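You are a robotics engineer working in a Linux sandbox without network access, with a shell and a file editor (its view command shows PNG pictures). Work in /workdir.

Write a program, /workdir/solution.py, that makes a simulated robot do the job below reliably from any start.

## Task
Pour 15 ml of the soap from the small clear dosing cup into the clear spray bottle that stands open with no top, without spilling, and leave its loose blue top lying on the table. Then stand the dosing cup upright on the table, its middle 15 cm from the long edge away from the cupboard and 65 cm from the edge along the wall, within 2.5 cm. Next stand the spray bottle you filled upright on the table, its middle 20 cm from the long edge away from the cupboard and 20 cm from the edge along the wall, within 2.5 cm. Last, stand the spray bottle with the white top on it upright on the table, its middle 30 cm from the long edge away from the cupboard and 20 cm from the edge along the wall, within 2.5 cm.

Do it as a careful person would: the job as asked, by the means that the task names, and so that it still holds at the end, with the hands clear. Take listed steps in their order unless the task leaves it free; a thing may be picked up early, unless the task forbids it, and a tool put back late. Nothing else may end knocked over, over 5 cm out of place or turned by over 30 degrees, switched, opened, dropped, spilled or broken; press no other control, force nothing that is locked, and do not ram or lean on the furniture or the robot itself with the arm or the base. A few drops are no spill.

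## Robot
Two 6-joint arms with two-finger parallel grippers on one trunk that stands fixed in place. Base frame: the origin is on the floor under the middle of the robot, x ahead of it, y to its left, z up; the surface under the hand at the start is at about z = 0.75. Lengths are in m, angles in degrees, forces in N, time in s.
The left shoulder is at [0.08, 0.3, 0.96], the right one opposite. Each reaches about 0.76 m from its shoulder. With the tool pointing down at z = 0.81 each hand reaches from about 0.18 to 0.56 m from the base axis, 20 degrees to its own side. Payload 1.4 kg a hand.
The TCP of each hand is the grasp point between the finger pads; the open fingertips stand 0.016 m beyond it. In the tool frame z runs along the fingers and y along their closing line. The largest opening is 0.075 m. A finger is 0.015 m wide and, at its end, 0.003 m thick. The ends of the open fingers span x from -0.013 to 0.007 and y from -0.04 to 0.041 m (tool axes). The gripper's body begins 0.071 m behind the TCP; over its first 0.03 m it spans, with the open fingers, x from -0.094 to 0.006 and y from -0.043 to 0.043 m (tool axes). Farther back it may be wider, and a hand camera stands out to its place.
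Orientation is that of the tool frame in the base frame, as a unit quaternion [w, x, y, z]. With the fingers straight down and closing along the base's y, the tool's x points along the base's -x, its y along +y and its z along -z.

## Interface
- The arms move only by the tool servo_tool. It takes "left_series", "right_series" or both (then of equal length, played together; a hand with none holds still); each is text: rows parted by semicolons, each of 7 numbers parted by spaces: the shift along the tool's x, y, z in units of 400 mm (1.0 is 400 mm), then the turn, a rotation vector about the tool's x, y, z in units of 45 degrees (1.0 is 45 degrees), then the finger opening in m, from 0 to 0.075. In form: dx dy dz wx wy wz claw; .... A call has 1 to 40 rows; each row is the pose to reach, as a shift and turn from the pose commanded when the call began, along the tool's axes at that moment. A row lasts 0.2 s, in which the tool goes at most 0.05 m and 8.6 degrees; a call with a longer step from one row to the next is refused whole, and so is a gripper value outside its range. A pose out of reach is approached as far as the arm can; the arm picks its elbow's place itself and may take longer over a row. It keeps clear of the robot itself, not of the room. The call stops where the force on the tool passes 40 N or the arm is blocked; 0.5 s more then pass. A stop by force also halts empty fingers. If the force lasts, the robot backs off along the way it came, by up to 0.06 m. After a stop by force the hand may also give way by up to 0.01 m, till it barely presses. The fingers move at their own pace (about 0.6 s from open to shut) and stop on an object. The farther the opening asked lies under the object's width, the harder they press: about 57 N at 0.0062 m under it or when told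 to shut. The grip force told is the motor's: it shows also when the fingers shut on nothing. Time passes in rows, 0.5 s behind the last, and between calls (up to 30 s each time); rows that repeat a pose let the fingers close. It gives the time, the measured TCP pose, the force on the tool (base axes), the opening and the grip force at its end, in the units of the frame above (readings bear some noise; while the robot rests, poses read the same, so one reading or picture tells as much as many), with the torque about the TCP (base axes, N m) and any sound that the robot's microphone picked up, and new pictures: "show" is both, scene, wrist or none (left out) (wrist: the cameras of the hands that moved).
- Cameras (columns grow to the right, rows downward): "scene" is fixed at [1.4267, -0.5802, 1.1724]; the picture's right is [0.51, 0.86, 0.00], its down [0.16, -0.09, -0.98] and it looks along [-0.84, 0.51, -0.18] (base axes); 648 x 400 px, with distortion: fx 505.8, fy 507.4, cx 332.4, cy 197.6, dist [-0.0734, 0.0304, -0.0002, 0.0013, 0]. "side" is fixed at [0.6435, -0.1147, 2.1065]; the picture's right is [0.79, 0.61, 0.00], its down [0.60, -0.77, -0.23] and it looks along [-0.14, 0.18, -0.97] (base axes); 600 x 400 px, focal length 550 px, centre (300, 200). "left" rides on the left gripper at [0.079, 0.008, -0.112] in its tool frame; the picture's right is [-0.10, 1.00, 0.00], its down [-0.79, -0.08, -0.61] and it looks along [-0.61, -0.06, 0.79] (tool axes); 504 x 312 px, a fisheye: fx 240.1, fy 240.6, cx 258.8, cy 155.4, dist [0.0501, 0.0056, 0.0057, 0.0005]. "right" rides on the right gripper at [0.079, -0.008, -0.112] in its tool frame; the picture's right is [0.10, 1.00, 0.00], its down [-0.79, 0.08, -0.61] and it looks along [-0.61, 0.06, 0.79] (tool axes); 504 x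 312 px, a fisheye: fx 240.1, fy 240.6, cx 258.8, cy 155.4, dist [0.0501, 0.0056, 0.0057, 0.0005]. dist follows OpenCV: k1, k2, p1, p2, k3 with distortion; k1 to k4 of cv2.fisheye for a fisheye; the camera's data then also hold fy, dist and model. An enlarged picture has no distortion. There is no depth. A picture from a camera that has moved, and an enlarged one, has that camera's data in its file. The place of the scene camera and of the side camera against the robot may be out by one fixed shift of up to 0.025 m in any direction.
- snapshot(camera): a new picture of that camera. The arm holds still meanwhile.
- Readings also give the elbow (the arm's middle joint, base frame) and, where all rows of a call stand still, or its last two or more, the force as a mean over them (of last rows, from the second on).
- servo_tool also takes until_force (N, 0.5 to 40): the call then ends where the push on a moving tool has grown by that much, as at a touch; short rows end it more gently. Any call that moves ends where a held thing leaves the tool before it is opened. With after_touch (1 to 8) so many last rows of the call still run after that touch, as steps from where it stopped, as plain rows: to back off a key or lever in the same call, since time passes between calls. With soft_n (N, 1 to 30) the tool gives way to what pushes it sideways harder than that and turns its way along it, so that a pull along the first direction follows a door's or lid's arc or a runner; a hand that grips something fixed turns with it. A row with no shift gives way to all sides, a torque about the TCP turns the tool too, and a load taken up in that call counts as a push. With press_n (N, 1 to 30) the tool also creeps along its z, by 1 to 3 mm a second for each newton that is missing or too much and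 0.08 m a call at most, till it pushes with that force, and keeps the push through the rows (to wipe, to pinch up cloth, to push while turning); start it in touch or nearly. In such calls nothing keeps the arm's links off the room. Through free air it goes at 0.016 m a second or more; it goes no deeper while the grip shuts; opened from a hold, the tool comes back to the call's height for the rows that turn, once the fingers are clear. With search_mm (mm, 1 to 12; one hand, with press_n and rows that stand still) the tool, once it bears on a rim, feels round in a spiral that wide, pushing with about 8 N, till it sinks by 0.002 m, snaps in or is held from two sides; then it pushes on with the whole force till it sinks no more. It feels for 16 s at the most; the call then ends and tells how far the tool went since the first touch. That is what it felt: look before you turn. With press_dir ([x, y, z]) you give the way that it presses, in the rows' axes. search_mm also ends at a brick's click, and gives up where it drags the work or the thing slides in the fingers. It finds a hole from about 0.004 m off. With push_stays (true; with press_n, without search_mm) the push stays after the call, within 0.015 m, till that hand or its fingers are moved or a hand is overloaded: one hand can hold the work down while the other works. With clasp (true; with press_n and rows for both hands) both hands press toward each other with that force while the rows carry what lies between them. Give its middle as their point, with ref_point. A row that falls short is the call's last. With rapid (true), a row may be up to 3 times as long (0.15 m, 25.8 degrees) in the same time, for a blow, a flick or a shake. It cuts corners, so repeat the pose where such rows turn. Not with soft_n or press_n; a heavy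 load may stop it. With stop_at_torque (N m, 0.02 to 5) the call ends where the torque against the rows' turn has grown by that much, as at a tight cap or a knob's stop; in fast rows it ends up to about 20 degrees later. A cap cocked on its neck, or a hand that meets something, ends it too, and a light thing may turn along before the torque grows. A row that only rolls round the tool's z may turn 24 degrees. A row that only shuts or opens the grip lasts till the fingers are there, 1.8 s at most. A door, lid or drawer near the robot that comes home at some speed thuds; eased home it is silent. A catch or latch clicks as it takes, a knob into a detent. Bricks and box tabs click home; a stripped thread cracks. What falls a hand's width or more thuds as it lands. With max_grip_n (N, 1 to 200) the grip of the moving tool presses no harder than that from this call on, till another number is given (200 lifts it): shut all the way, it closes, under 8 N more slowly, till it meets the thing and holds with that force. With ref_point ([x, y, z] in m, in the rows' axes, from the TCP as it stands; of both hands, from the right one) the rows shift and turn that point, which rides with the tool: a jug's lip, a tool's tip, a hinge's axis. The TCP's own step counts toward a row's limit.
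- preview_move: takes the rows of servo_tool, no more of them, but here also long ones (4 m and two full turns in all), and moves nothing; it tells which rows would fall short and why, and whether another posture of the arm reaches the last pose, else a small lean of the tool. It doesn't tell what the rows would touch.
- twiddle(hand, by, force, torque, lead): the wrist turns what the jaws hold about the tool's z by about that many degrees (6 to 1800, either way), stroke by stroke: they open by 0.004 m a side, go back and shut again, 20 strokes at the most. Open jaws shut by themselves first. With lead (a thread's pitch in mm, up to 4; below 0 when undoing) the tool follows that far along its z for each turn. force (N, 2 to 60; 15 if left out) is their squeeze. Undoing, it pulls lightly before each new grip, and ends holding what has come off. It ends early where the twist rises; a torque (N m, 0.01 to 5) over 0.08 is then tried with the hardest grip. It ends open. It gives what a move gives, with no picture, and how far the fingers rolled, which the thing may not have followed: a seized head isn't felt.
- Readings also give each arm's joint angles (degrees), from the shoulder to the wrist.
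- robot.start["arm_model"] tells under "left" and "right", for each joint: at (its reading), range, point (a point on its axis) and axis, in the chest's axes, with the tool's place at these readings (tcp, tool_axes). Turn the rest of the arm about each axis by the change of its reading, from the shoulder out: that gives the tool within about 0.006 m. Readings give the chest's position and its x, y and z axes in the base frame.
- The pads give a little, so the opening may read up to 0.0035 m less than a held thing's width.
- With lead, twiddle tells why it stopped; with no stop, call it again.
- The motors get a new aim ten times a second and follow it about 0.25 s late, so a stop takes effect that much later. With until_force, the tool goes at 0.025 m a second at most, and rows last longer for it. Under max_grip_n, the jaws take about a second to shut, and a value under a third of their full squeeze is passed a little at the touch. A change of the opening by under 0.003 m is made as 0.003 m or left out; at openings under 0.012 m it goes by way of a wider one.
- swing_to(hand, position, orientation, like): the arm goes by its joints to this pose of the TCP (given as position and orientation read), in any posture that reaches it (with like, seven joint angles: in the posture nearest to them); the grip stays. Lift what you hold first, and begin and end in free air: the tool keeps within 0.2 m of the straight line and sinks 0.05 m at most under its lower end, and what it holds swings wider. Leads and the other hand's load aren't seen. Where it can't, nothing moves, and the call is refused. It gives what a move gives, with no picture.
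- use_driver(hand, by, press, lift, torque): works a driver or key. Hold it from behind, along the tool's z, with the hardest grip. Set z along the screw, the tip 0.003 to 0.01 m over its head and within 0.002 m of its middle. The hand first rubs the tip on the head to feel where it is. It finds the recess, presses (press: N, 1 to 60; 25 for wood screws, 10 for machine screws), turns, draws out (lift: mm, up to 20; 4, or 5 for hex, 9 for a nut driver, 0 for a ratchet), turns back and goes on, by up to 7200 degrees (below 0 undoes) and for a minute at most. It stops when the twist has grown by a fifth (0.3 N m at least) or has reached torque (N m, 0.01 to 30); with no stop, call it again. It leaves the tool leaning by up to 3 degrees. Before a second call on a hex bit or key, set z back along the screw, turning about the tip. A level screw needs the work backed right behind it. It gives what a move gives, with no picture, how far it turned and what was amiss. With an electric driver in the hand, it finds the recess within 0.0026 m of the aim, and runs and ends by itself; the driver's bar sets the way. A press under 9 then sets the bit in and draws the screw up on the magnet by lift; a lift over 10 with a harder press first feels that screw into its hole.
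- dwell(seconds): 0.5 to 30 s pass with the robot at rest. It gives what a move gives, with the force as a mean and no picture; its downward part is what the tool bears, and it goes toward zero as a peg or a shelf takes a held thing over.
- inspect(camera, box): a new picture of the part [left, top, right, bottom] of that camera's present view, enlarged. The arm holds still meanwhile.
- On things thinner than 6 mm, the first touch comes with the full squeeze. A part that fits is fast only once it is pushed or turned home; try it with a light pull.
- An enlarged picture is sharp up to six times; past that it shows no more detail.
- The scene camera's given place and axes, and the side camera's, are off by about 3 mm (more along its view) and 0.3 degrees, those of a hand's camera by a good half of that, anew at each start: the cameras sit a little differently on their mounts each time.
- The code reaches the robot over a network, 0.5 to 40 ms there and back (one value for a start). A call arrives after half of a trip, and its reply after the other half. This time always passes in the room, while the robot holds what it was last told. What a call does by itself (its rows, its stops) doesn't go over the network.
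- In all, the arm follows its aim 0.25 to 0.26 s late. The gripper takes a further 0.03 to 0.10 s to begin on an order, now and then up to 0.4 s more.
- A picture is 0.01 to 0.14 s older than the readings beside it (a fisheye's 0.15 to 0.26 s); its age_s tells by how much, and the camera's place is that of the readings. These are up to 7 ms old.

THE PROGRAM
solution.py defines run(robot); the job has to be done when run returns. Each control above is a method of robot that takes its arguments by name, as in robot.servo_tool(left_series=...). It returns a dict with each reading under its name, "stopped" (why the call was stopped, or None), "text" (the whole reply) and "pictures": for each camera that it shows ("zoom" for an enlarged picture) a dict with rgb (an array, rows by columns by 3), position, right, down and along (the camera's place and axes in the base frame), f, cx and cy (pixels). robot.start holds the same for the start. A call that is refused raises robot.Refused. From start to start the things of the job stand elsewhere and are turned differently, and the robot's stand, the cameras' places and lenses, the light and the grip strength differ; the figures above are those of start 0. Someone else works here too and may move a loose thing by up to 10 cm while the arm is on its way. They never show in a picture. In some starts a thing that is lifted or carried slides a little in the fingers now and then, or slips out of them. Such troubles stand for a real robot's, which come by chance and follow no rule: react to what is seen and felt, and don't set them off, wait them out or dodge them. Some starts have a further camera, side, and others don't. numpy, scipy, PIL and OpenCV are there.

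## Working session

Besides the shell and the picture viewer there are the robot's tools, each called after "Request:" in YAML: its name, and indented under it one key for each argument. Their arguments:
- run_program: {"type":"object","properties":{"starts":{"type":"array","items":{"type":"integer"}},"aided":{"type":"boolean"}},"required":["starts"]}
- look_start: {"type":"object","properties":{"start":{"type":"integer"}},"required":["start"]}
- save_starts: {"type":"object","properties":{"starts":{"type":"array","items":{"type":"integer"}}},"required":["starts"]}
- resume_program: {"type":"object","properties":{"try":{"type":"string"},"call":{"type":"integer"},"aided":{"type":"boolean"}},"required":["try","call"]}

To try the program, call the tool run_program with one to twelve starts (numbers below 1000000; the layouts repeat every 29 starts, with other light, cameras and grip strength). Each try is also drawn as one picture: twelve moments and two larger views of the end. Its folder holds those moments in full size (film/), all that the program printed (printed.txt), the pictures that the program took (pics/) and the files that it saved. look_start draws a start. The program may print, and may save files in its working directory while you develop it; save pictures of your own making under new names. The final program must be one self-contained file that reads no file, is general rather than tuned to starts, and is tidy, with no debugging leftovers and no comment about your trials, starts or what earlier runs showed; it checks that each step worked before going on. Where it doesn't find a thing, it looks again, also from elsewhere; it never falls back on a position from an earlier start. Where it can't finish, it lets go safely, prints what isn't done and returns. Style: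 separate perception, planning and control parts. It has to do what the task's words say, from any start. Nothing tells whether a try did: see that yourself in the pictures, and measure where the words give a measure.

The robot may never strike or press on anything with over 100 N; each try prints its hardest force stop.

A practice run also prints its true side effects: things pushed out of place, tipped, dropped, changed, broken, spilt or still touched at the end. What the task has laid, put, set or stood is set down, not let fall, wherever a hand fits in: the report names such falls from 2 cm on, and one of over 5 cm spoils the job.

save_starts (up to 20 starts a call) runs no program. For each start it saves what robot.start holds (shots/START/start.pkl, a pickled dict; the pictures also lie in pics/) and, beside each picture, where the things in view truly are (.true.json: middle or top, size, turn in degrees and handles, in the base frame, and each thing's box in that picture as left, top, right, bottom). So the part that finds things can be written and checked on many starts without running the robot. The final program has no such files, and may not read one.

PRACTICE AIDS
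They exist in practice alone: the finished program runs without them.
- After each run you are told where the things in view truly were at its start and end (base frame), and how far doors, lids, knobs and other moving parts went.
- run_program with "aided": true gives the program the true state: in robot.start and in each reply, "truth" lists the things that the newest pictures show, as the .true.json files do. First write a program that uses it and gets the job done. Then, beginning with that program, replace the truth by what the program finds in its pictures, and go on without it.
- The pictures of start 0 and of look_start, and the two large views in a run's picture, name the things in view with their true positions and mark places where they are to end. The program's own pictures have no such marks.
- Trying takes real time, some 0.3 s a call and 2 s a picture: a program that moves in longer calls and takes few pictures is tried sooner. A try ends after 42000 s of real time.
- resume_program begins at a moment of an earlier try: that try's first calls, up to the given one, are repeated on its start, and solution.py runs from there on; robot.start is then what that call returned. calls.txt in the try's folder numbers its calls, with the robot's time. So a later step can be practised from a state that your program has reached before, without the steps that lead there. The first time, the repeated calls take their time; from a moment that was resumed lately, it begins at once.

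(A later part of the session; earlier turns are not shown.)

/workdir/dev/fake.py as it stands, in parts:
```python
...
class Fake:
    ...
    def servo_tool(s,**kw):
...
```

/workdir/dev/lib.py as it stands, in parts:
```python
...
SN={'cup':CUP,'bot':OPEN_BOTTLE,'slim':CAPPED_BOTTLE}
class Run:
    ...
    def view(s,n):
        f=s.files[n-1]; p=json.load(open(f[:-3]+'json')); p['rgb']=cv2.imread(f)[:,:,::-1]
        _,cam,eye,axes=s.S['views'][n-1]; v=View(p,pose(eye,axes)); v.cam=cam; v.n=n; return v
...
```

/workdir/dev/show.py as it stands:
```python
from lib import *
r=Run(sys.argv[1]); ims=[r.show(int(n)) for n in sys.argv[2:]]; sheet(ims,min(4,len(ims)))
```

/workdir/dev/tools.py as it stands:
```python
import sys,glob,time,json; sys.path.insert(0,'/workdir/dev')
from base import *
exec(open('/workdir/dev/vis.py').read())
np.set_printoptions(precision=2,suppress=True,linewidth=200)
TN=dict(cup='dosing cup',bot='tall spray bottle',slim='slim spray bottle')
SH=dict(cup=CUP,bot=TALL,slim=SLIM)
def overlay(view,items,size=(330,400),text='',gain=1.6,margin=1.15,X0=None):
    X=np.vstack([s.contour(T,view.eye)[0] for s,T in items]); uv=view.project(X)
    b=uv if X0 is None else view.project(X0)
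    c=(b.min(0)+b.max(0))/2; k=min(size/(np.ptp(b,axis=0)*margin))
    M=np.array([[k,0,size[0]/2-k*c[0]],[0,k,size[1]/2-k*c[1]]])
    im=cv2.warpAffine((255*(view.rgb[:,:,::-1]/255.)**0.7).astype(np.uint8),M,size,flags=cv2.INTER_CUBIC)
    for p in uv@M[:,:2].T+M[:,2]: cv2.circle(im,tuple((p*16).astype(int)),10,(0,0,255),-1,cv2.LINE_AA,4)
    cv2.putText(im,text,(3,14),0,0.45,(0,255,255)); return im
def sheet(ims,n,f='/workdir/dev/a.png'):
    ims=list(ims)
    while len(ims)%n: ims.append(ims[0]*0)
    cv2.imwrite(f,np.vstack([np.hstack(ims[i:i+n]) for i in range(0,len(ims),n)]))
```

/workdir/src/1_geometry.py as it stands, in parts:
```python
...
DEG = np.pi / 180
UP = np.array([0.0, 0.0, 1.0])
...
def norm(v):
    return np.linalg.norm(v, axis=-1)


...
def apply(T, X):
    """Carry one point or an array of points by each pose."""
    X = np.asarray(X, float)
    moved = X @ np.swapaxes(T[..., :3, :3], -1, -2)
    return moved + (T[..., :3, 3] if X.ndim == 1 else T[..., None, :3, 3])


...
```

```bash
cd /workdir && cat dev/t_hold.py dev/t_sc.py; grep -n -A40 "PUT" runs/013_start20/trace.txt | head -70 | cut -c1-190
```

```text
from lib import *
import copy
def sharp(view,shape,T):
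    X,N=view.contour(shape,T); px=view.pixel_size(X.mean(0)); w=max(.0003,px)
    off=np.linspace(-2,2,9)*w
    s=(view.edge_match(X,N,off)*np.exp(-.5*(off/w)**2)).max(1)
    uv=view.project(X)*px; D=cdist(uv,uv); far=cdist(X,X)>.008
    t=unit(view.project(X+1e-3*np.cross(N,X-view.eye))-view.project(X)); d=uv[None]-uv[:,None]
    across=np.abs(d[...,0]*t[:,None,1]-d[...,1]*t[:,None,0])
    twin=(far&(D<.002)&(across<.0008)).any(1)
    return ((s-.15)/(1+twin)).sum()/len(s)
def holds(r):
    return [f for f in r.S['fits'] if f[1]=='right' and f[2]=='cup' and f[4]==0.02 and norm(apply(f[3],CUP.middle)-f[8])<.145]
if __name__=='__main__':
  for s in sys.argv[1:]:
    r=Run('013*t'+s); print(s)
    for f in holds(r)[:13]:
        v=r.view(f[0]); v.eye,v.axes,v.blinds=f[8],f[9],f[10]; T=f[6]; top=apply(T,UP*.048); ray=unit(top-v.eye); ax=unit(np.cross(ray,T[:3,2]))
        def desc(T):
            top=apply(T,UP*.048); ray=unit(top-v.eye); a=T[:3,2]@v.axes
            return 'el %5.1f roll %4.1f top %s'%(np.arcsin(-ray@T[:3,2])/DEG,np.arcsin(a[0])/DEG,np.round((top-v.eye)@v.axes*1e3,1))
        C=[refine(v,CUP,(P:=turn_about(top,ax*k*DEG)@T),P[:3,2],3*DEG) for k in range(-18,19,3)]
        S=[sharp(v,CUP,c.pose) for c in C]; b=int(np.argmax(S))
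        el=[np.arcsin(-unit(apply(c.pose,UP*.048)-v.eye)@c.pose[:3,2])/DEG for c in C]
        o=max([(S[i],el[i]) for i in range(len(C)) if abs(el[i]-el[b])>1.5])
        print('#%3d old %.2f %s | new %.2f %s | 2nd %.2f el %.1f'%(f[0],sharp(v,CUP,T),desc(T)[:18],S[b],desc(C[b].pose),*o))
from t_hold import *
import re
CUP2=Shape('c',[(0, 0), (19.3, 0), (24.7, 48)], [(24.6, 48),(19.2,.3)],31,7)
def tilted(r):
    out=[]
    for l in open(r.d+'/trace.txt'):
        m=re.search(r'#(\d+) scene cup',l)
        if m: n=int(m.group(1))
        m=re.search(r'WATCH.* (\d+)$',l)
        if m: out.append((n,int(m.group(1))))
    return out
if __name__=='__main__':
  ims=[]
  for s in ('20','9','16','15','5','0'):
    r=Run('013*t'+s); L=tilted(r); L=[x for i,x in enumerate(L) if i==0 or x[0]!=L[i-1][0]][:9]; rows=[[],[],[]]
    for i,(n,true) in enumerate(L):
        f=r.fits(n)[0]; v=r.view(n); v.eye,v.axes,v.blinds=f[8],f[9],f[10]; T=f[6]; mid=apply(T,CUP.middle); rows[0].append(tilt_of(T)/DEG-true)
        for k,sh in ((1,CUP),(2,CUP2)):
            C=[refine(v,sh,(P:=turn_about(mid,T[:3,:3]@[a,b,0]*DEG)@T),P[:3,2],15*DEG) for a,b in ((0,0),(5,0),(-5,0),(0,5),(0,-5))]
            b=max(C,key=lambda c:sharp(v,sh,c.pose)); rows[k].append(tilt_of(b.pose)/DEG-true)
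        if i in(1,len(L)-1): ims.append(overlay(v,[(CUP2,b.pose)],(260,260),'%s #%d %.2f'%(s,n,b.score)))
    print(s); [print('  ',np.round(x,1)) for x in rows]
  sheet(ims,6)
130: 104.9 PUT
131- 104.9  plan stand the dosing cup 0.05
132- 104.9  plan carry the dosing cup 0.21
133- 110.9   move right 24 to [ 445. -113.  805.] miss [ 0.3 -0.8  0.3] q [ 24.  29. 125. -21.  85.  -1.] F [ 4.  2. -2.] w 42.9
134- 110.9    #73 right cup  0.62 vis 0.57 [-2.6  0.2 10.4] [-0.2 -0.4 -0. ]
135- 110.9    #74 scene cup  0.52 vis 0.94 [17.4 26.5 25. ] [ 1.4 -2.2  0. ]
136- 113.3   move right 7 to [ 448. -113.  771.] miss [-0.5 -0.9 -0.4] q [ 23.  36. 124. -25.  85.  -1.] F [-4. -1.  2.] w 42.9
137- 113.3    #75 scene cup  0.30 vis 0.66 [ 6.7 -7.3 18.5] [-0.  -0.1  0. ]
138- 113.3   height 5.6 [0.757, 0.821] 17
139- 114.7   move right 3 to [ 447. -114.  766.] miss [-0.3 -0.1 -0.7] q [ 23.  37. 124. -27.  85.  -1.] F [-4. -2.  2.] w 42.9
140- 114.7    #76 scene cup  0.32 vis 0.65 [ 6.8 -7.2 19. ] [ 0.1  0.  -0. ]
141- 114.7   height -0.0 [0.751, 0.815] 16
142- 116.0   move right 3 to [ 447. -114.  760.] miss [-0.5  0.2 -0.3] q [ 23.  38. 124. -27.  85.  -1.] F [-1. -0.  2.] w 42.9
143- 116.0    #77 scene cup  0.28 vis 0.61 [ 5.2 -2.9 16.6] [ 0.5 -0.3 -0. ]
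144- 116.0   height -5.4 [0.746, 0.81] 16
145- 117.3   move right 3 to [ 446. -114.  755.] miss [2.9 1.3 4.2] q [ 23.  39. 124. -29.  85.  -1.] F [-2.  0.  4.] w 42.9
146- 117.3    #78 scene cup  0.31 vis 0.61 [ 2.1 -0.9 15.3] [-0.   0.1  0. ]
147- 117.3   height -6.2 [0.747, 0.808] 13
148- 119.0 PARK
149- 124.9   move right 27 to [ 330. -300.  940.] miss [ 2.1 -2.   2.5] q [  1. -14. 131.  29.  87.  -2.] F [2. 0. 0.] w 75.0
150- 124.9 LET_GO
151- 126.2 PARK
152- 127.1   move left 2 to [330. 300. 940.] miss [ 0.5  1.4 -0.7] q [ -0. -22. 136.  32.  90.  -0.] F [-1.  0.  2.] w 75.0
153- 127.1    #84 scene cup  0.28 vis 1.00 [ 2.  -1.7  6.8] [-0.  0. -0.]
154- 127.1    #85 scene cup  0.37 vis 1.00 [ -9.6  43.9 -16.9] [ 0.  0. -0.]
155- 127.1    #86 scene cup  0.22 vis 1.00 [-6.2  6.7 -2. ] [-0. -0.  0.]
156- 127.1    #87 scene bot  0.76 vis 1.00 [-16.2  26.7  -9. ] [0.1 0.  0. ]
157- 127.1    #88 scene slim 0.79 vis 1.00 [-0.4  1.9 -1.1] [-0. -0. -0.]
158- 127.1    #98 side  cup  0.75 vis 1.00 [ 2.7 -2.4 -6.7] [-0. -0.  0.]
159- 127.1    #99 side  bot  0.84 vis 1.00 [-0.8 -0.4  6.6] [-0. -0. -0.]
160- 127.1    #100 side  slim 0.85 vis 1.00 [ 1.   0.3 -3.5] [ 0. -0. -0.]
161- 127.1 table (array([362.1, 471.4, 750. ]), np.float64(-0.25))
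162- 127.1    #101 scene bot  0.75 vis 1.00 [-8.3 13.6 -7.3] [0.1 0.  0. ]
163- 127.1    #102 scene slim 0.78 vis 1.00 [  3.9 -16.3   7.5] [-0.  -0.1  0. ]
164- 127.1    #103 side  cup  0.78 vis 1.00 [  46.3  -36.4 -116.7] [-0. -0.  0.]
165- 127.1 update bot [405.   19.8] vs truth [-30.   19.8   0. ] tilt 0.0/0 slim [630.  132.4] vs truth [-20.   12.4   0. ] tilt 0.0/0 cup [ 712.7 -336.2] vs truth [ 267.7 -233.2    2. ] til
166- 127.1 TROUBLE the level in the dosing cup is not seen
167- 127.1 SURVEY
168- 127.1 LET_GO
169- 149.2 PARK
170- 150.2   move right 2 to [ 330. -300.  940.] miss [ 0.9  0.5 -2.4] q [  0. -13. 131.  29.  87.  -2.] F [-1.  1.  0.] w 75.0
```

```bash
cd /workdir/dev && grep -n "right cup" ../runs/013_start20/trace.txt | head -24 | cut -c1-110; python3 show.py '013*t20' 34 41 73 78 >/dev/null; python3 - <<'E'
from lib import *
r=Run('013*t20')
ims=[]
for n in (73,75,78,84):
    v=r.view(n); a=cv2.resize((255*(v.rgb[:,:,::-1]/255.)**0.65).astype(np.uint8),(380,380)); cv2.putText(a,str(n),(3,14),0,.45,(0,255,255)); ims.append(a)
sheet(ims,4)
E
```

```text
30:  34.3    #33 right cup  0.95 vis 1.00 [ 10.8  -6.7 -17.5] [-1.5  2.2  0. ]
33:  38.7    #34 right cup  0.92 vis 1.00 [10.2  0.5 -2.6] [-1.6  2.3  0. ]
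36:  41.3    #35 right cup  0.93 vis 1.00 [-10.9   8.5  11.9] [-0.   0.1  0. ]
42:  47.8    #36 right cup  1.00 vis 0.63 [ 2.4 -0.1 -1.8] [-0.5  0.2 -0. ]
44:  50.1    #37 right cup  0.98 vis 0.66 [-1.7 -0.7  0.5] [ 1.2 -3.5  0. ]
50:  55.5    #39 right cup  0.72 vis 0.67 [2.4 0.5 3. ] [ 2.  -1.5 -0. ]
54:  59.5    #42 right cup  0.92 vis 0.66 [-1.2 -0.2 -0.1] [1.7 1.4 0.2]
63:  63.1    #46 right cup  0.93 vis 0.65 [-1.7 -1.2  1.7] [ 2.5 -0.1  2.3]
72:  65.5    #50 right cup  0.91 vis 0.63 [-2.3 -1.4  1.2] [2.5 0.2 2.3]
81:  71.1    #54 right cup  0.89 vis 0.65 [-1.8 -1.3  1.9] [2.3 0.1 2.5]
90:  77.0    #58 right cup  0.87 vis 0.66 [-1.8 -1.5  2.3] [2.1 0.3 2.5]
99:  82.7    #62 right cup  0.89 vis 0.67 [-2.  -1.2  2.3] [2.3 1.1 1.9]
108:  88.5    #66 right cup  0.97 vis 0.57 [ 1.6  2.9 -5.5] [ 1.  -0.2  2.2]
117:  94.1    #70 right cup  0.97 vis 0.56 [ 1.9  2.6 -5.6] [ 0.9 -0.1  2.2]
134: 110.9    #73 right cup  0.62 vis 0.57 [-2.6  0.2 10.4] [-0.2 -0.4 -0. ]
```

View /workdir/dev/a.png

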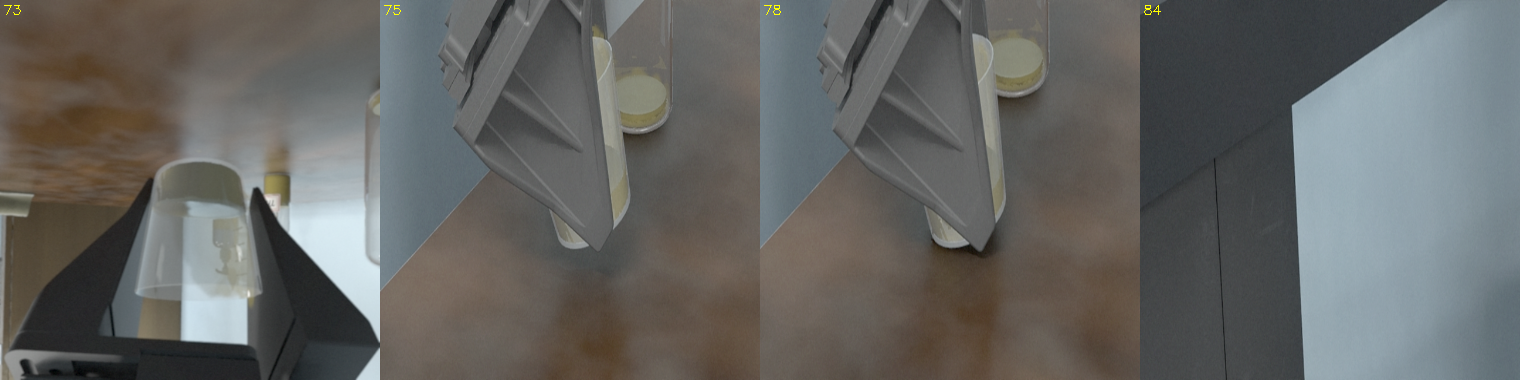

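```bash
cd /workdir/dev && cat > t_sl.py <<'E'
from lib import *
for d in sys.argv[1:]:
    r=Run(d); print(d)
    for nm in ('cup','bot','slim'):
        sh=SN[nm]; out=[]
        for f in r.S['fits']:
            if f[1] in('right','left') and f[2]==nm and f[4]==0.02 and norm(apply(f[3],UP*sh.grip_height)-f[8])<.15:
                top=(apply(f[6],UP*(sh.height if nm=='cup' else sh.grip_height))-f[8])@f[9]; a=f[6][:3,2]@f[9]
                out.append('%.1f/%.0f/%.0f'%(np.arctan2(top[1],top[2])*137,norm(top)*1e3,np.arctan2(a[2],a[1])/DEG))
        if out: print('  ',nm,' '.join(out[:16]))
E
python3 t_sl.py '013*t0' '013*t5' '013*t9' '013*t15' '013*t16' '013*t20' '015*t15' '015*t44' '015*t73' '015*t102' '015*t131' '015*t160' '015*t189'; sed -n 1,60p e6.py
```

```text
013*t0
   cup 10.7/138/-2 10.7/138/-2 10.4/138/-2 11.7/135/-5 11.7/135/-5 11.8/135/-5 11.7/135/-5 11.7/135/-5 11.7/135/-5 10.7/141/-3 9.9/134/-4 9.0/134/-6 9.9/131/-4 9.9/131/-4 10.1/131/-5 10.7/136/-4
   bot -6.1/135/-4 -6.3/135/-4 -6.3/134/-4
013*t5
   cup 9.8/133/-4 9.8/132/-4 9.5/133/-4 9.6/132/-4 9.5/132/-4 9.5/133/-4 9.5/133/-4 9.5/132/-4 9.5/132/-4 9.5/132/-4 9.5/132/-4 9.5/132/-4 9.5/132/-4 9.4/132/-4 9.5/132/-4 9.5/132/-4
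   bot -1.0/137/-3 -1.3/137/-3 -1.8/137/-4 -2.8/135/-1 -5.6/141/-1 -2.5/135/-1 -3.1/137/-4 -3.8/137/-6 -3.7/137/-6
   slim -2.8/137/-13 -2.4/138/-14 -2.3/138/-13
013*t9
   cup 11.1/139/-5 11.1/138/-5 7.2/146/-3 11.0/138/-5 7.0/145/-3 7.0/145/-3 7.0/145/-3 7.1/145/-3 7.1/145/-3 7.1/145/-3 7.1/145/-3 7.1/145/-3 11.1/139/-5 10.6/136/-2 10.3/135/-3 11.0/137/-4
   bot -3.9/136/-3 -4.3/136/-4 -4.1/136/-3
013*t15
   cup 13.1/132/-6 13.2/132/-6 13.2/132/-6 13.0/133/-6 13.1/132/-6 13.0/133/-6 13.0/133/-6 13.0/133/-6 13.1/132/-6 13.1/132/-6 13.0/132/-6 13.0/132/-6 13.0/133/-6
   bot -4.7/138/-0 -4.4/140/0 -4.9/139/0
   slim -3.2/135/-13 -2.8/136/-14 -2.6/136/-13
013*t16
   cup 12.4/140/-2 12.3/138/-2 12.3/138/-2 12.2/138/-2 12.2/138/-2 12.3/138/-2 13.7/134/-6 13.7/134/-6 13.7/134/-6 13.7/134/-6 13.7/134/-6 13.6/134/-6 13.7/134/-6 12.4/138/-2
   bot -4.9/139/-1 -4.8/139/-0 -5.0/139/0
   slim -2.1/136/-13 -1.6/137/-13 -1.7/137/-13
013*t20
   cup 13.5/138/-2 14.1/135/-6 16.3/138/-4 16.8/137/-6 17.8/135/-7 17.8/135/-7 17.8/134/-7 17.8/134/-7 18.0/134/-7 15.0/143/-6 15.0/143/-6 26.9/137/-4
015*t15
   cup 12.7/136/-6 11.6/136/-8 12.9/137/-6 12.9/135/-6
015*t44
   cup 11.2/135/-5 10.2/135/-8 11.4/133/-5
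015*t73
   cup 12.5/135/-6 11.3/135/-8 12.6/132/-6
015*t102
   cup 14.0/135/-7 13.6/134/-8 14.3/134/-6
015*t131
   cup 10.9/134/-5 10.2/133/-7 11.1/137/-5 9.7/134/-8
015*t160
   cup 10.9/135/-5 9.8/134/-8 11.3/135/-5 11.1/134/-5
015*t189
   cup 12.7/135/-6 12.6/133/-6 13.0/133/-6 9.8/142/-6

def _run(robot):
    eye = np.array(robot.start['pictures']['scene']['position'])
    modes = {(1.1,.11,1.27): (4, 15, 1), (1.08,-.1,1.31): (4, 6, 3), (1.13,.07,1.17): (7, 6, 1), (1.14,.06,1.12): (4, 6, 1), (1.09,-.28,1.17): (1, 15, 1),
             (1.29,-.61,1.29): 'dump', (.91,-.51,1.25): 'dump', (.95,-.5,1.19): 'part'}
    mode = modes[min(modes, key=lambda k: norm(eye - k))]; print('mode', mode)
    job = Job(robot); H, room = job.handler, job.room
    T = _S['truth']; room.poses = {sh: pose([*T[_TN[sh]]['centre'][:2], .75]) for sh in SHAPES}
    room.table = pose(np.array(T['table top']['top']) + [-0.47, 0.625, 0])
    H.park(H.arms[0])
    for cam in room.cameras:
        f = room.measure(cam, CUP, room.poses[CUP], 0.035, UPRIGHT)
        d = room.poses[CUP][:3, 3] - f.pose[:3, 3]; cam.mount = pose(d) @ cam.mount
    fill = job.amount_in(CUP)
    arm, hand = H.planner.dosing(fill, 15).choice
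    H.take(CUP, arm, hand)
    first, last = brimming_tilt(fill), brimming_tilt(fill - 15)
    if mode in ('dump', 'part'):
        end = 108 * DEG if mode == 'dump' else 76 * DEG
        pour = chosen(H.planner.supposing(OPEN_BOTTLE, np.array([.5, -.1, .75])).pour(arm, arm.hold, first, 70 * DEG), 'pour')
        H.travel(arm, pour.cup(0, 0.03)); D = Doser(H, arm)
        D.tip(pour.sweep((0, end), (.03, .03)), 2 * DEG); arm.wait(8); print('tilt', _S['truth']['dosing cup'])
        room.scene.look(CUP.hull(arm.load_pose, .02))
        D.tip(pour.sweep((end, 0), (.03, .03)), 4 * DEG)
    else:
        global CURL
        CURL, gap, step = mode[0] / 1e3, mode[1] / 1e3, mode[2] * DEG
        D = Doser(H, arm); pour = chosen(H.planner.pour(arm, arm.hold, first, last), 'pour'); back = pose(-0.02 * direction(pour.heading))
        H.travel(arm, back @ pour.cup(0, 0.03)); D.centre_on_mouth()
        D.tip(back @ pour.sweep((0, first - 10 * DEG), (0.03, 0.03)), 3 * DEG)
        H.track(arm, .04); H.sight(arm, OPEN_BOTTLE, .04)
        def correct(k):
            c, b = (_S['truth'][_TN[s]] for s in (CUP, OPEN_BOTTLE)); C = arm.load_pose
            d = np.subtract(c['centre'], b['centre']) - apply(C, CUP.middle) + apply(pour.bottle, OPEN_BOTTLE.middle)
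            M = lambda k: pose(k * d) @ turn_about(apply(C, CUP.middle), k * direction(pour.heading + np.pi / 2) * (c['tilt'] * DEG - tilt_of(C)))
            _p('TRUE', _S['n'], (rot(-UP * pour.heading) @ (apply(M(1) @ C, pour.lip) - apply(pour.bottle, UP * OPEN_BOTTLE.height)) * 1e3).round(1).tolist(), c['tilt'])
            arm.hold = inv(arm.pose) @ M(k) @ C
        def shot(): return room.scene.look(OPEN_BOTTLE.hull(pose(UP * .012) @ D.bottle, .016))
        tilt = first + 2 * DEG
        correct(1); arm.move(pour.cup(tilt, gap + .004) @ inv(arm.hold), step=0.008, within=.002); shot(); correct(1)
        arm.move(pour.cup(tilt, gap) @ inv(arm.hold), step=0.008, within=.002)
        while tilt < 76 * DEG:
            tilt = min(tilt + step, 76.01 * DEG)
            D.tip(pour.cup(tilt, gap)[None], 1.6 * DEG); v = shot(); correct(.3); soap_amount(Fit(D.bottle, 1, 0, v), OPEN_BOTTLE)
        for w in (1, 2, 4):
            arm.wait(w); v = shot(); correct(0); soap_amount(Fit(D.bottle, 1, 0, v), OPEN_BOTTLE)
        D.tip(pour.sweep((tilt, tilt - 15 * DEG), (gap, gap + .003)), 2 * DEG); shot(); correct(0); arm.wait(2); shot(); correct(0)
        D.tip(pour.sweep((tilt - 15 * DEG, 0), (.03, .03)), 4 * DEG); shot(); correct(0)
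    H.put(arm, room.place(*GOALS[CUP]))
    room.update()
    print('fill', fill, 'left', job.amount_in(CUP), 'bottle', job.amount_in(OPEN_BOTTLE))
    room.cameras[1].look(OPEN_BOTTLE.hull(room.poses[OPEN_BOTTLE], .02))
```

```bash
cd /workdir && grep WATCH runs/013_start20/trace.txt | cut -c1-120; grep -n "11[5-9]\.\|12[0-5]\." runs/013_start20/calls.txt | cut -c1-150 | head -20; python3 - <<'E'
import pickle
S=pickle.load(open('/workdir/runs/013_start20/trace.pkl','rb'))
for n,kw,r in S['calls']:
    if 116<r['time']<126: print(n,r['time'],r['right_position'],r['right_gripper_width'],r['right_force'],r['text'][-200:].replace('\n',' | ') if r['time']>118 else '')
    if 124<r['time']<125: print(kw['right_series'][:1400])
E
```

```text
  59.5  WATCH lip [-18.5  -5.   59.6] tilt 44.1 ml 0.00 true [-13.7  -6.7  56.4] 42
  63.1  WATCH lip [-15.8  -0.5  23.5] tilt 52.5 ml 0.00 true [-14.   -1.4  21.3] 49
  65.5  WATCH lip [ 5.3  0.4 14.5] tilt 55.0 ml 0.00 true [ 5.5 -0.1 12.8] 51
  71.1  WATCH lip [3.4 1.7 8.8] tilt 58.2 ml 0.00 true [3.7 1.6 7.9] 54
  77.0  WATCH lip [ 3.5  1.6 10.1] tilt 62.0 ml 0.00 true [3.8 2.2 8.7] 58
  82.7  WATCH lip [3.5 1.2 6.3] tilt 65.3 ml 0.00 true [3.1 2.2 4.8] 61
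  88.5  WATCH lip [4.4 0.7 6.5] tilt 69.0 ml 1.89 true [5.1 0.7 4.8] 62
  94.1  WATCH lip [4.1 1.8 5.9] tilt 72.4 ml 4.35 true [4.2 2.3 4. ] 66
110:110 116.0 s servo_tool
111:111 116.0 s inspect
112:112 117.3 s servo_tool
113:113 117.3 s inspect
114:114 119.0 s servo_tool
115:115 124.9 s servo_tool
servo_tool 117.3 [0.4754, -0.1045, 0.7523] 0.0429 [-1.6, 0.4, 3.7] 
servo_tool 119.0 [0.474, -0.1033, 0.7508] 0.0749 [-3.8, -1.8, 4.6] 0.231, -0.2261, 1.1652] | right joints allow a turn about the tool's z of: [120.0, -120.0] | chest position: [-0.0002, -0.0001, 0.96] | chest axes: [[1.0, 0.0, 0.0002], [0.0, 1.0, 0.0], [-0.0002, 0.0, 1.0]]
servo_tool 124.9 [0.3608, -0.2914, 0.9366] 0.075 [2.4, 0.1, 0.0]  | right_elbow: [0.016, -0.3, 1.216] | right joints allow a turn about the tool's z of: [120.0, -120.0] | chest position: [0.0, -0.0001, 0.96] | chest axes: [[1.0, 0.0, 0.0], [0.0, 1.0, 0.0], [0.0, 0.0, 1.0]]
-0.023639 0.005969 -0.031216 -0.008136 -0.026736 -0.002549 0.075000; -0.021132 0.005607 -0.075607 -0.013942 -0.027285 -0.003439 0.075000; -0.018523 0.008054 -0.119577 -0.013930 -0.027294 -0.003451 0.075000; -0.017441 0.009067 -0.137780 -0.013925 -0.027298 -0.003456 0.075000; -0.023799 0.009540 -0.144210 -0.013925 -0.027298 -0.003456 0.075000; -0.055806 0.010421 -0.160844 -0.013613 -0.041310 -0.004870 0.075000; -0.084627 0.012597 -0.190366 -0.013613 -0.041310 -0.004870 0.075000; -0.120933 0.015340 -0.227569 -0.013613 -0.041310 -0.004870 0.075000; -0.161165 0.018382 -0.268810 -0.013613 -0.041310 -0.004870 0.075000; -0.201382 0.021423 -0.310049 -0.013613 -0.041310 -0.004870 0.075000; -0.237650 0.024166 -0.347247 -0.013613 -0.041310 -0.004870 0.075000; -0.266425 0.026344 -0.376764 -0.013613 -0.041310 -0.004870 0.075000; -0.284896 0.027741 -0.395714 -0.013613 -0.041310 -0.004870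 0.075000; -0.291261 0.028223 -0.402243 -0.013613 -0.041310 -0.004870 0.075000; -0.274481 0.024344 -0.404467 -0.008525 -0.023548 0.002362 0.075000; -0.263193 0.006612 -0.416488 0.028474 -0.012129 0.030192 0.075000; -0.245363 -0.012200 -0.435676 0.054002 0.005520 0.057461 0.075000; -0.221885 -0.036997 -0.460944 0.087651 0.028800 0.093380 0.075000; -0.194133 -0.066344 -0.490814 0.127475 0.056381 0.135853 0.075000; -0.163732 -0.098541 -0.523547 0.171169 0.086679 0.182407 0.075000; -0.132452 -0.131719 -0.557241 0
```

```bash
cd /workdir && python3 - <<'E'
import json,glob
fs=sorted(glob.glob('runs/013_start20/pics/*_zoom.json'),key=lambda f:int(f.split('/')[-1].split('_')[0]))
print(fs[77],json.load(open(fs[77])))
E
cat > solution.py <<'E'
import numpy as np, cv2
def run(robot):
    ims=[]
    def shot(r=None):
        a=robot.snapshot(camera='right'); b=robot.snapshot(camera='scene')
        t=[x for x in a['truth']+b['truth'] if x['name']=='dosing cup']
        print(a['time'],a['right_position'],a['right_gripper_width'],t and (t[0]['centre'],t[0]['tilt']))
        ims.append(cv2.resize(a['pictures']['right']['rgb'][60:260,160:360],(300,300))[:,:,::-1])
    shot()
    for rows in (1,1):
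        robot.servo_tool(right_series='; '.join(['0 0 0 0 0 0 0.075']*rows)); shot()
    robot.servo_tool(right_series='-0.023639 0.005969 -0.031216 -0.008136 -0.026736 -0.002549 0.075'); shot()
    for k in range(2):
        robot.servo_tool(right_series='0.0025 0 -0.044 0 0 0 0.075'); shot()
    cv2.imwrite('rel.png',np.hstack(ims))
E
```

```text
runs/013_start20/pics/132_zoom.json {'position': [0.8306, -0.6872, 1.1235], 'right': [0.8845, 0.4666, 0.0], 'down': [0.0998, -0.1891, -0.9769], 'along': [-0.4558, 0.864, -0.2138], 'f': 2601.0, 'cx': 569.6, 'cy': -506.1, 'age_s': 0.046}
```

Request:
resume_program:
  try: "013_start20"
  call: 113
  aided: true

```text
start 20: the program crashed; ended at 117 s after 2 calls; force stops 0; side effects: dosing cup is still touched; picture: runs/016_start20/film.png
truly, at the start (base frame, m): dosing cup middle [0.702, -0.106, 0.774], turned 179.0 degrees; tall spray bottle middle [0.435, 0.0, 0.803], turned -6.0 degrees; table top top [0.85, -0.175, 0.75], turned 0.0 degrees; slim spray bottle middle [0.65, 0.12, 0.795], turned 0.0 degrees; white spray button middle [0.65, 0.12, 0.859], slid to -0.0 (shut 0.0, open 0.005); spray hood middle [0.65, 0.12, 0.856], turned 0.0 degrees; spray top middle [0.65, 0.12, 0.803], turned 0.0 degrees; jar lid middle [0.74, -0.35, 0.779], turned 0.0 degrees; travel jar middle [0.74, -0.35, 0.766], turned 0.0 degrees; bottle cap middle [0.75, -0.48, 0.831], turned -85.0 degrees; medium travel bottle middle [0.75, -0.48, 0.793], turned -85.0 degrees
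truly, at the end (base frame, m): dosing cup middle [0.465, -0.104, 0.778], turned -169.0 degrees; tall spray bottle middle [0.435, 0.0, 0.803], turned -6.0 degrees; table top top [0.85, -0.175, 0.75], turned 0.0 degrees; slim spray bottle middle [0.65, 0.12, 0.795], turned 0.0 degrees; spray top middle [0.65, 0.12, 0.803], turned 0.0 degrees; spray hood middle [0.65, 0.12, 0.856], turned 0.0 degrees; white spray button middle [0.65, 0.12, 0.859], slid to -0.0 (shut 0.0, open 0.005); travel jar middle [0.74, -0.35, 0.766], turned 0.0 degrees; jar lid middle [0.74, -0.35, 0.779], turned 0.0 degrees; blue spray button middle [0.8, 0.069, 0.762], slid to -0.0 (shut 0.0, open 0.005); spray top middle [0.8, 0.132, 0.762], turned 0.0 degrees
truly, parts that move: white spray button slides from 0 (shut) to 5 (open) mm: -0 at the start, -0 to -0 on the way, -0 at the end; blue spray button slides from 0 (shut) to 5 (open) mm: -0 at the start, -0 to -0 on the way, -0 at the end
Traceback (most recent call last):
  File "solution.py", line 9, in run
    shot()
    ~~~~^^
  File "solution.py", line 7, in shot
    print(a['time'],a['right_position'],a['right_gripper_width'],t and (t[0]['centre'],t[0]['tilt']))
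          ~^^^^^^^^
KeyError: 'time'
```

```bash
cd /workdir && sed -i "s/print(a\['time'\],a\['right_position'\],a\['right_gripper_width'\],/print(/" solution.py
```

```text
(no output)
```

Request:
resume_program:
  try: "013_start20"
  call: 113
  aided: true

```text
start 20: the program ran to its end; ended at 121 s after 17 calls; force stops 0; side effects: dosing cup tipped; spilled 9 ml or g; something was spilt; picture: runs/017_start20/film.png
truly, at the start (base frame, m): dosing cup middle [0.702, -0.106, 0.774], turned 179.0 degrees; tall spray bottle middle [0.435, 0.0, 0.803], turned -6.0 degrees; table top top [0.85, -0.175, 0.75], turned 0.0 degrees; slim spray bottle middle [0.65, 0.12, 0.795], turned 0.0 degrees; white spray button middle [0.65, 0.12, 0.859], slid to -0.0 (shut 0.0, open 0.005); spray hood middle [0.65, 0.12, 0.856], turned 0.0 degrees; spray top middle [0.65, 0.12, 0.803], turned 0.0 degrees; jar lid middle [0.74, -0.35, 0.779], turned 0.0 degrees; travel jar middle [0.74, -0.35, 0.766], turned 0.0 degrees; bottle cap middle [0.75, -0.48, 0.831], turned -85.0 degrees; medium travel bottle middle [0.75, -0.48, 0.793], turned -85.0 degrees
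truly, at the end (base frame, m): dosing cup middle [0.445, -0.103, 0.772], turned 133.0 degrees; tall spray bottle middle [0.435, 0.0, 0.803], turned -6.0 degrees; table top top [0.85, -0.175, 0.75], turned 0.0 degrees; slim spray bottle middle [0.65, 0.12, 0.795], turned 0.0 degrees; spray top middle [0.65, 0.12, 0.803], turned 0.0 degrees; spray hood middle [0.65, 0.12, 0.856], turned 0.0 degrees; white spray button middle [0.65, 0.12, 0.859], slid to -0.0 (shut 0.0, open 0.005); jar lid middle [0.74, -0.35, 0.779], turned 0.0 degrees; travel jar middle [0.74, -0.35, 0.766], turned 0.0 degrees; blue spray button middle [0.8, 0.069, 0.762], slid to -0.0 (shut 0.0, open 0.005); spray top middle [0.8, 0.132, 0.762], turned 0.0 degrees
truly, parts that move: white spray button slides from 0 (shut) to 5 (open) mm: -0 at the start, -0 to -0 on the way, -0 at the end; blue spray button slides from 0 (shut) to 5 (open) mm: -0 at the start, -0 to -0 on the way, -0 at the end
([0.465, -0.104, 0.778], 13)
([0.445, -0.103, 0.771], 84)
([0.445, -0.103, 0.772], 83)
([0.445, -0.103, 0.772], 83)
([0.445, -0.103, 0.772], 83)
([0.445, -0.103, 0.772], 83)
```

```bash
cd /workdir && ls runs/017_start20 runs/017_start20/film; cat runs/017_start20/calls.txt | tail -20 | head -8; python3 - <<'E'
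import cv2,glob,numpy as np
a=cv2.imread(glob.glob('/workdir/runs/017_start20/**/rel.png',recursive=True)[0])[:,:900]
cv2.imwrite('/workdir/dev/a.png',cv2.resize((255*(a/255.)**.65).astype(np.uint8),None,fx=1.4,fy=1.4))
E
```

```text
runs/017_start20:
calls.txt
film
film.png
pics
printed.txt
rel.png
solution.py

runs/017_start20/film:
00_117s.png
01_117s.png
02_117s.png
03_118s.png
04_119s.png
05_119s.png
06_120s.png
07_120s.png
08_121s.png
09_121s.png
10_121s.png
11_121s.png
111 116.0 s inspect
112 117.3 s servo_tool
113 117.3 s inspect
114 117.3 s snapshot
115 117.3 s snapshot
116 118.3 s servo_tool
117 118.3 s snapshot
118 118.3 s snapshot
```

View /workdir/dev/a.png

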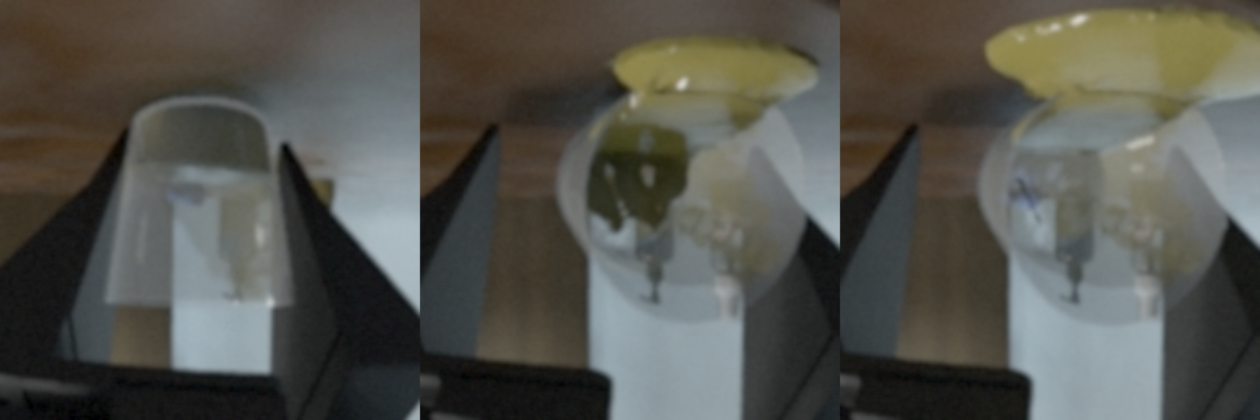

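```bash
cd /workdir && cat > solution.py <<'E'
import numpy as np, cv2
def run(robot):
    def shot(r):
        a=robot.snapshot(camera='right')
        t=[x for x in a['truth'] if x['name']=='dosing cup']
        print(r['right_gripper_width'],r['right_finger_force'],t and (t[0]['centre'],t[0]['tilt']))
    for w in (.0405,.0437,.047,.050,.055):
        shot(robot.servo_tool(right_series='0 0 0 0 0 0 %f'%w))
E
```

```text
(no output)
```

Request:
resume_program:
  try: "013_start20"
  call: 113
  aided: true

```text
start 20: the program ran to its end; ended at 122 s after 10 calls; force stops 0; side effects: dosing cup tipped; spilled 9 ml or g; something was spilt; picture: runs/018_start20/film.png
truly, at the start (base frame, m): dosing cup middle [0.702, -0.106, 0.774], turned 179.0 degrees; tall spray bottle middle [0.435, 0.0, 0.803], turned -6.0 degrees; table top top [0.85, -0.175, 0.75], turned 0.0 degrees; slim spray bottle middle [0.65, 0.12, 0.795], turned 0.0 degrees; white spray button middle [0.65, 0.12, 0.859], slid to -0.0 (shut 0.0, open 0.005); spray hood middle [0.65, 0.12, 0.856], turned 0.0 degrees; spray top middle [0.65, 0.12, 0.803], turned 0.0 degrees; jar lid middle [0.74, -0.35, 0.779], turned 0.0 degrees; travel jar middle [0.74, -0.35, 0.766], turned 0.0 degrees; bottle cap middle [0.75, -0.48, 0.831], turned -85.0 degrees; medium travel bottle middle [0.75, -0.48, 0.793], turned -85.0 degrees
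truly, at the end (base frame, m): dosing cup middle [0.448, -0.11, 0.771], turned 135.0 degrees; tall spray bottle middle [0.435, 0.0, 0.803], turned -6.0 degrees; table top top [0.85, -0.175, 0.75], turned 0.0 degrees; slim spray bottle middle [0.65, 0.12, 0.795], turned 0.0 degrees; spray top middle [0.65, 0.12, 0.803], turned 0.0 degrees; spray hood middle [0.65, 0.12, 0.856], turned 0.0 degrees; white spray button middle [0.65, 0.12, 0.859], slid to -0.0 (shut 0.0, open 0.005); travel jar middle [0.74, -0.35, 0.766], turned 0.0 degrees; jar lid middle [0.74, -0.35, 0.779], turned 0.0 degrees; blue spray button middle [0.8, 0.069, 0.762], slid to -0.0 (shut 0.0, open 0.005); spray top middle [0.8, 0.132, 0.762], turned 0.0 degrees
truly, parts that move: white spray button slides from 0 (shut) to 5 (open) mm: -0 at the start, -0 to -0 on the way, -0 at the end; blue spray button slides from 0 (shut) to 5 (open) mm: -0 at the start, -0 to -0 on the way, -0 at the end
0.0429 4.2 ([0.465, -0.104, 0.778], 13)
0.0443 0.1 ([0.448, -0.11, 0.771], 84)
0.0471 0.2 ([0.448, -0.11, 0.771], 84)
0.05 0.0 ([0.448, -0.11, 0.771], 84)
0.0547 0.2 ([0.448, -0.11, 0.771], 84)
```

```bash
cd /workdir && cat > solution.py <<'E'
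import numpy as np, cv2
def run(robot):
    ims=[]
    def shot(r):
        a=robot.inspect(camera='scene',box=[150,285,250,385])
        ims.append(cv2.resize(a['pictures']['zoom']['rgb'],(400,400))[:,:,::-1])
        a=robot.inspect(camera='right',box=[190,80,330,220])
        ims.append(cv2.resize(a['pictures']['zoom']['rgb'],(400,400))[:,:,::-1])
        t=[x for x in a['truth'] if x['name']=='dosing cup']
        print(r['right_position'],r['right_force'],r['right_gripper_width'],r['right_finger_force'],t and (t[0]['centre'],t[0]['tilt']))
    shot(robot.servo_tool(right_series='; '.join('0 0 0 0 %f 0 0'%(k*1.3/45) for k in range(1,11)),ref_point=[0,0,.016]))
    shot(robot.servo_tool(right_series='0 0 0 0 0 0 0.075'))
    cv2.imwrite('rel.png',np.hstack(ims))
E
```

```text
(no output)
```

Request:
resume_program:
  try: "013_start20"
  call: 113
  aided: true

```text
start 20: the program ran to its end; ended at 121 s after 6 calls; force stops 0; side effects: none; picture: runs/019_start20/film.png
truly, at the start (base frame, m): dosing cup middle [0.702, -0.106, 0.774], turned 179.0 degrees; tall spray bottle middle [0.435, 0.0, 0.803], turned -6.0 degrees; table top top [0.85, -0.175, 0.75], turned 0.0 degrees; slim spray bottle middle [0.65, 0.12, 0.795], turned 0.0 degrees; white spray button middle [0.65, 0.12, 0.859], slid to -0.0 (shut 0.0, open 0.005); spray hood middle [0.65, 0.12, 0.856], turned 0.0 degrees; spray top middle [0.65, 0.12, 0.803], turned 0.0 degrees; jar lid middle [0.74, -0.35, 0.779], turned 0.0 degrees; travel jar middle [0.74, -0.35, 0.766], turned 0.0 degrees; bottle cap middle [0.75, -0.48, 0.831], turned -85.0 degrees; medium travel bottle middle [0.75, -0.48, 0.793], turned -85.0 degrees
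truly, at the end (base frame, m): dosing cup middle [0.469, -0.1, 0.774], turned -170.0 degrees; tall spray bottle middle [0.435, 0.0, 0.803], turned -6.0 degrees; table top top [0.85, -0.175, 0.75], turned 0.0 degrees; slim spray bottle middle [0.65, 0.12, 0.795], turned 0.0 degrees; spray top middle [0.65, 0.12, 0.803], turned 0.0 degrees; spray hood middle [0.65, 0.12, 0.856], turned 0.0 degrees; white spray button middle [0.65, 0.12, 0.859], slid to -0.0 (shut 0.0, open 0.005); blue spray button middle [0.8, 0.069, 0.762], slid to -0.0 (shut 0.0, open 0.005); travel jar middle [0.74, -0.35, 0.766], turned 0.0 degrees; jar lid middle [0.74, -0.35, 0.779], turned 0.0 degrees; spray top middle [0.8, 0.132, 0.762], turned 0.0 degrees
truly, parts that move: white spray button slides from 0 (shut) to 5 (open) mm: -0 at the start, -0 to -0 on the way, -0 at the end; blue spray button slides from 0 (shut) to 5 (open) mm: -0 at the start, -0 to -0 on the way, -0 at the end
[0.4773, -0.1031, 0.7557] [-5.7, -2.2, 3.8] 0.0429 3.9 ([0.47, -0.101, 0.778], 2)
[0.4719, -0.0941, 0.7579] [-6.7, -1.1, 5.9] 0.0745 0.0 ([0.469, -0.1, 0.774], 0)
```

```bash
cd /workdir; sed -i 's/k\*1.3/k*0.8/' solution.py
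```

```text
(no output)
```

Request:
resume_program:
  try: "013_start20"
  call: 113
  aided: true

```text
start 20: the program ran to its end; ended at 121 s after 6 calls; force stops 0; side effects: none; picture: runs/020_start20/film.png
truly, at the start (base frame, m): dosing cup middle [0.702, -0.106, 0.774], turned 179.0 degrees; tall spray bottle middle [0.435, 0.0, 0.803], turned -6.0 degrees; table top top [0.85, -0.175, 0.75], turned 0.0 degrees; slim spray bottle middle [0.65, 0.12, 0.795], turned 0.0 degrees; white spray button middle [0.65, 0.12, 0.859], slid to -0.0 (shut 0.0, open 0.005); spray hood middle [0.65, 0.12, 0.856], turned 0.0 degrees; spray top middle [0.65, 0.12, 0.803], turned 0.0 degrees; jar lid middle [0.74, -0.35, 0.779], turned 0.0 degrees; travel jar middle [0.74, -0.35, 0.766], turned 0.0 degrees; bottle cap middle [0.75, -0.48, 0.831], turned -85.0 degrees; medium travel bottle middle [0.75, -0.48, 0.793], turned -85.0 degrees
truly, at the end (base frame, m): dosing cup middle [0.468, -0.101, 0.774], turned -168.0 degrees; tall spray bottle middle [0.435, 0.0, 0.803], turned -6.0 degrees; table top top [0.85, -0.175, 0.75], turned 0.0 degrees; slim spray bottle middle [0.65, 0.12, 0.795], turned 0.0 degrees; spray top middle [0.65, 0.12, 0.803], turned 0.0 degrees; spray hood middle [0.65, 0.12, 0.856], turned 0.0 degrees; white spray button middle [0.65, 0.12, 0.859], slid to -0.0 (shut 0.0, open 0.005); blue spray button middle [0.8, 0.069, 0.762], slid to -0.0 (shut 0.0, open 0.005); travel jar middle [0.74, -0.35, 0.766], turned 0.0 degrees; jar lid middle [0.74, -0.35, 0.779], turned 0.0 degrees; spray top middle [0.8, 0.132, 0.762], turned 0.0 degrees
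truly, parts that move: white spray button slides from 0 (shut) to 5 (open) mm: -0 at the start, -0 to -0 on the way, -0 at the end; blue spray button slides from 0 (shut) to 5 (open) mm: -0 at the start, -0 to -0 on the way, -0 at the end
[0.4774, -0.1042, 0.7535] [-7.0, -2.3, 3.2] 0.0429 4.1 ([0.469, -0.103, 0.777], 4)
[0.4724, -0.095, 0.7555] [-6.2, -0.7, 5.5] 0.0747 0.0 ([0.468, -0.101, 0.774], 0)
```

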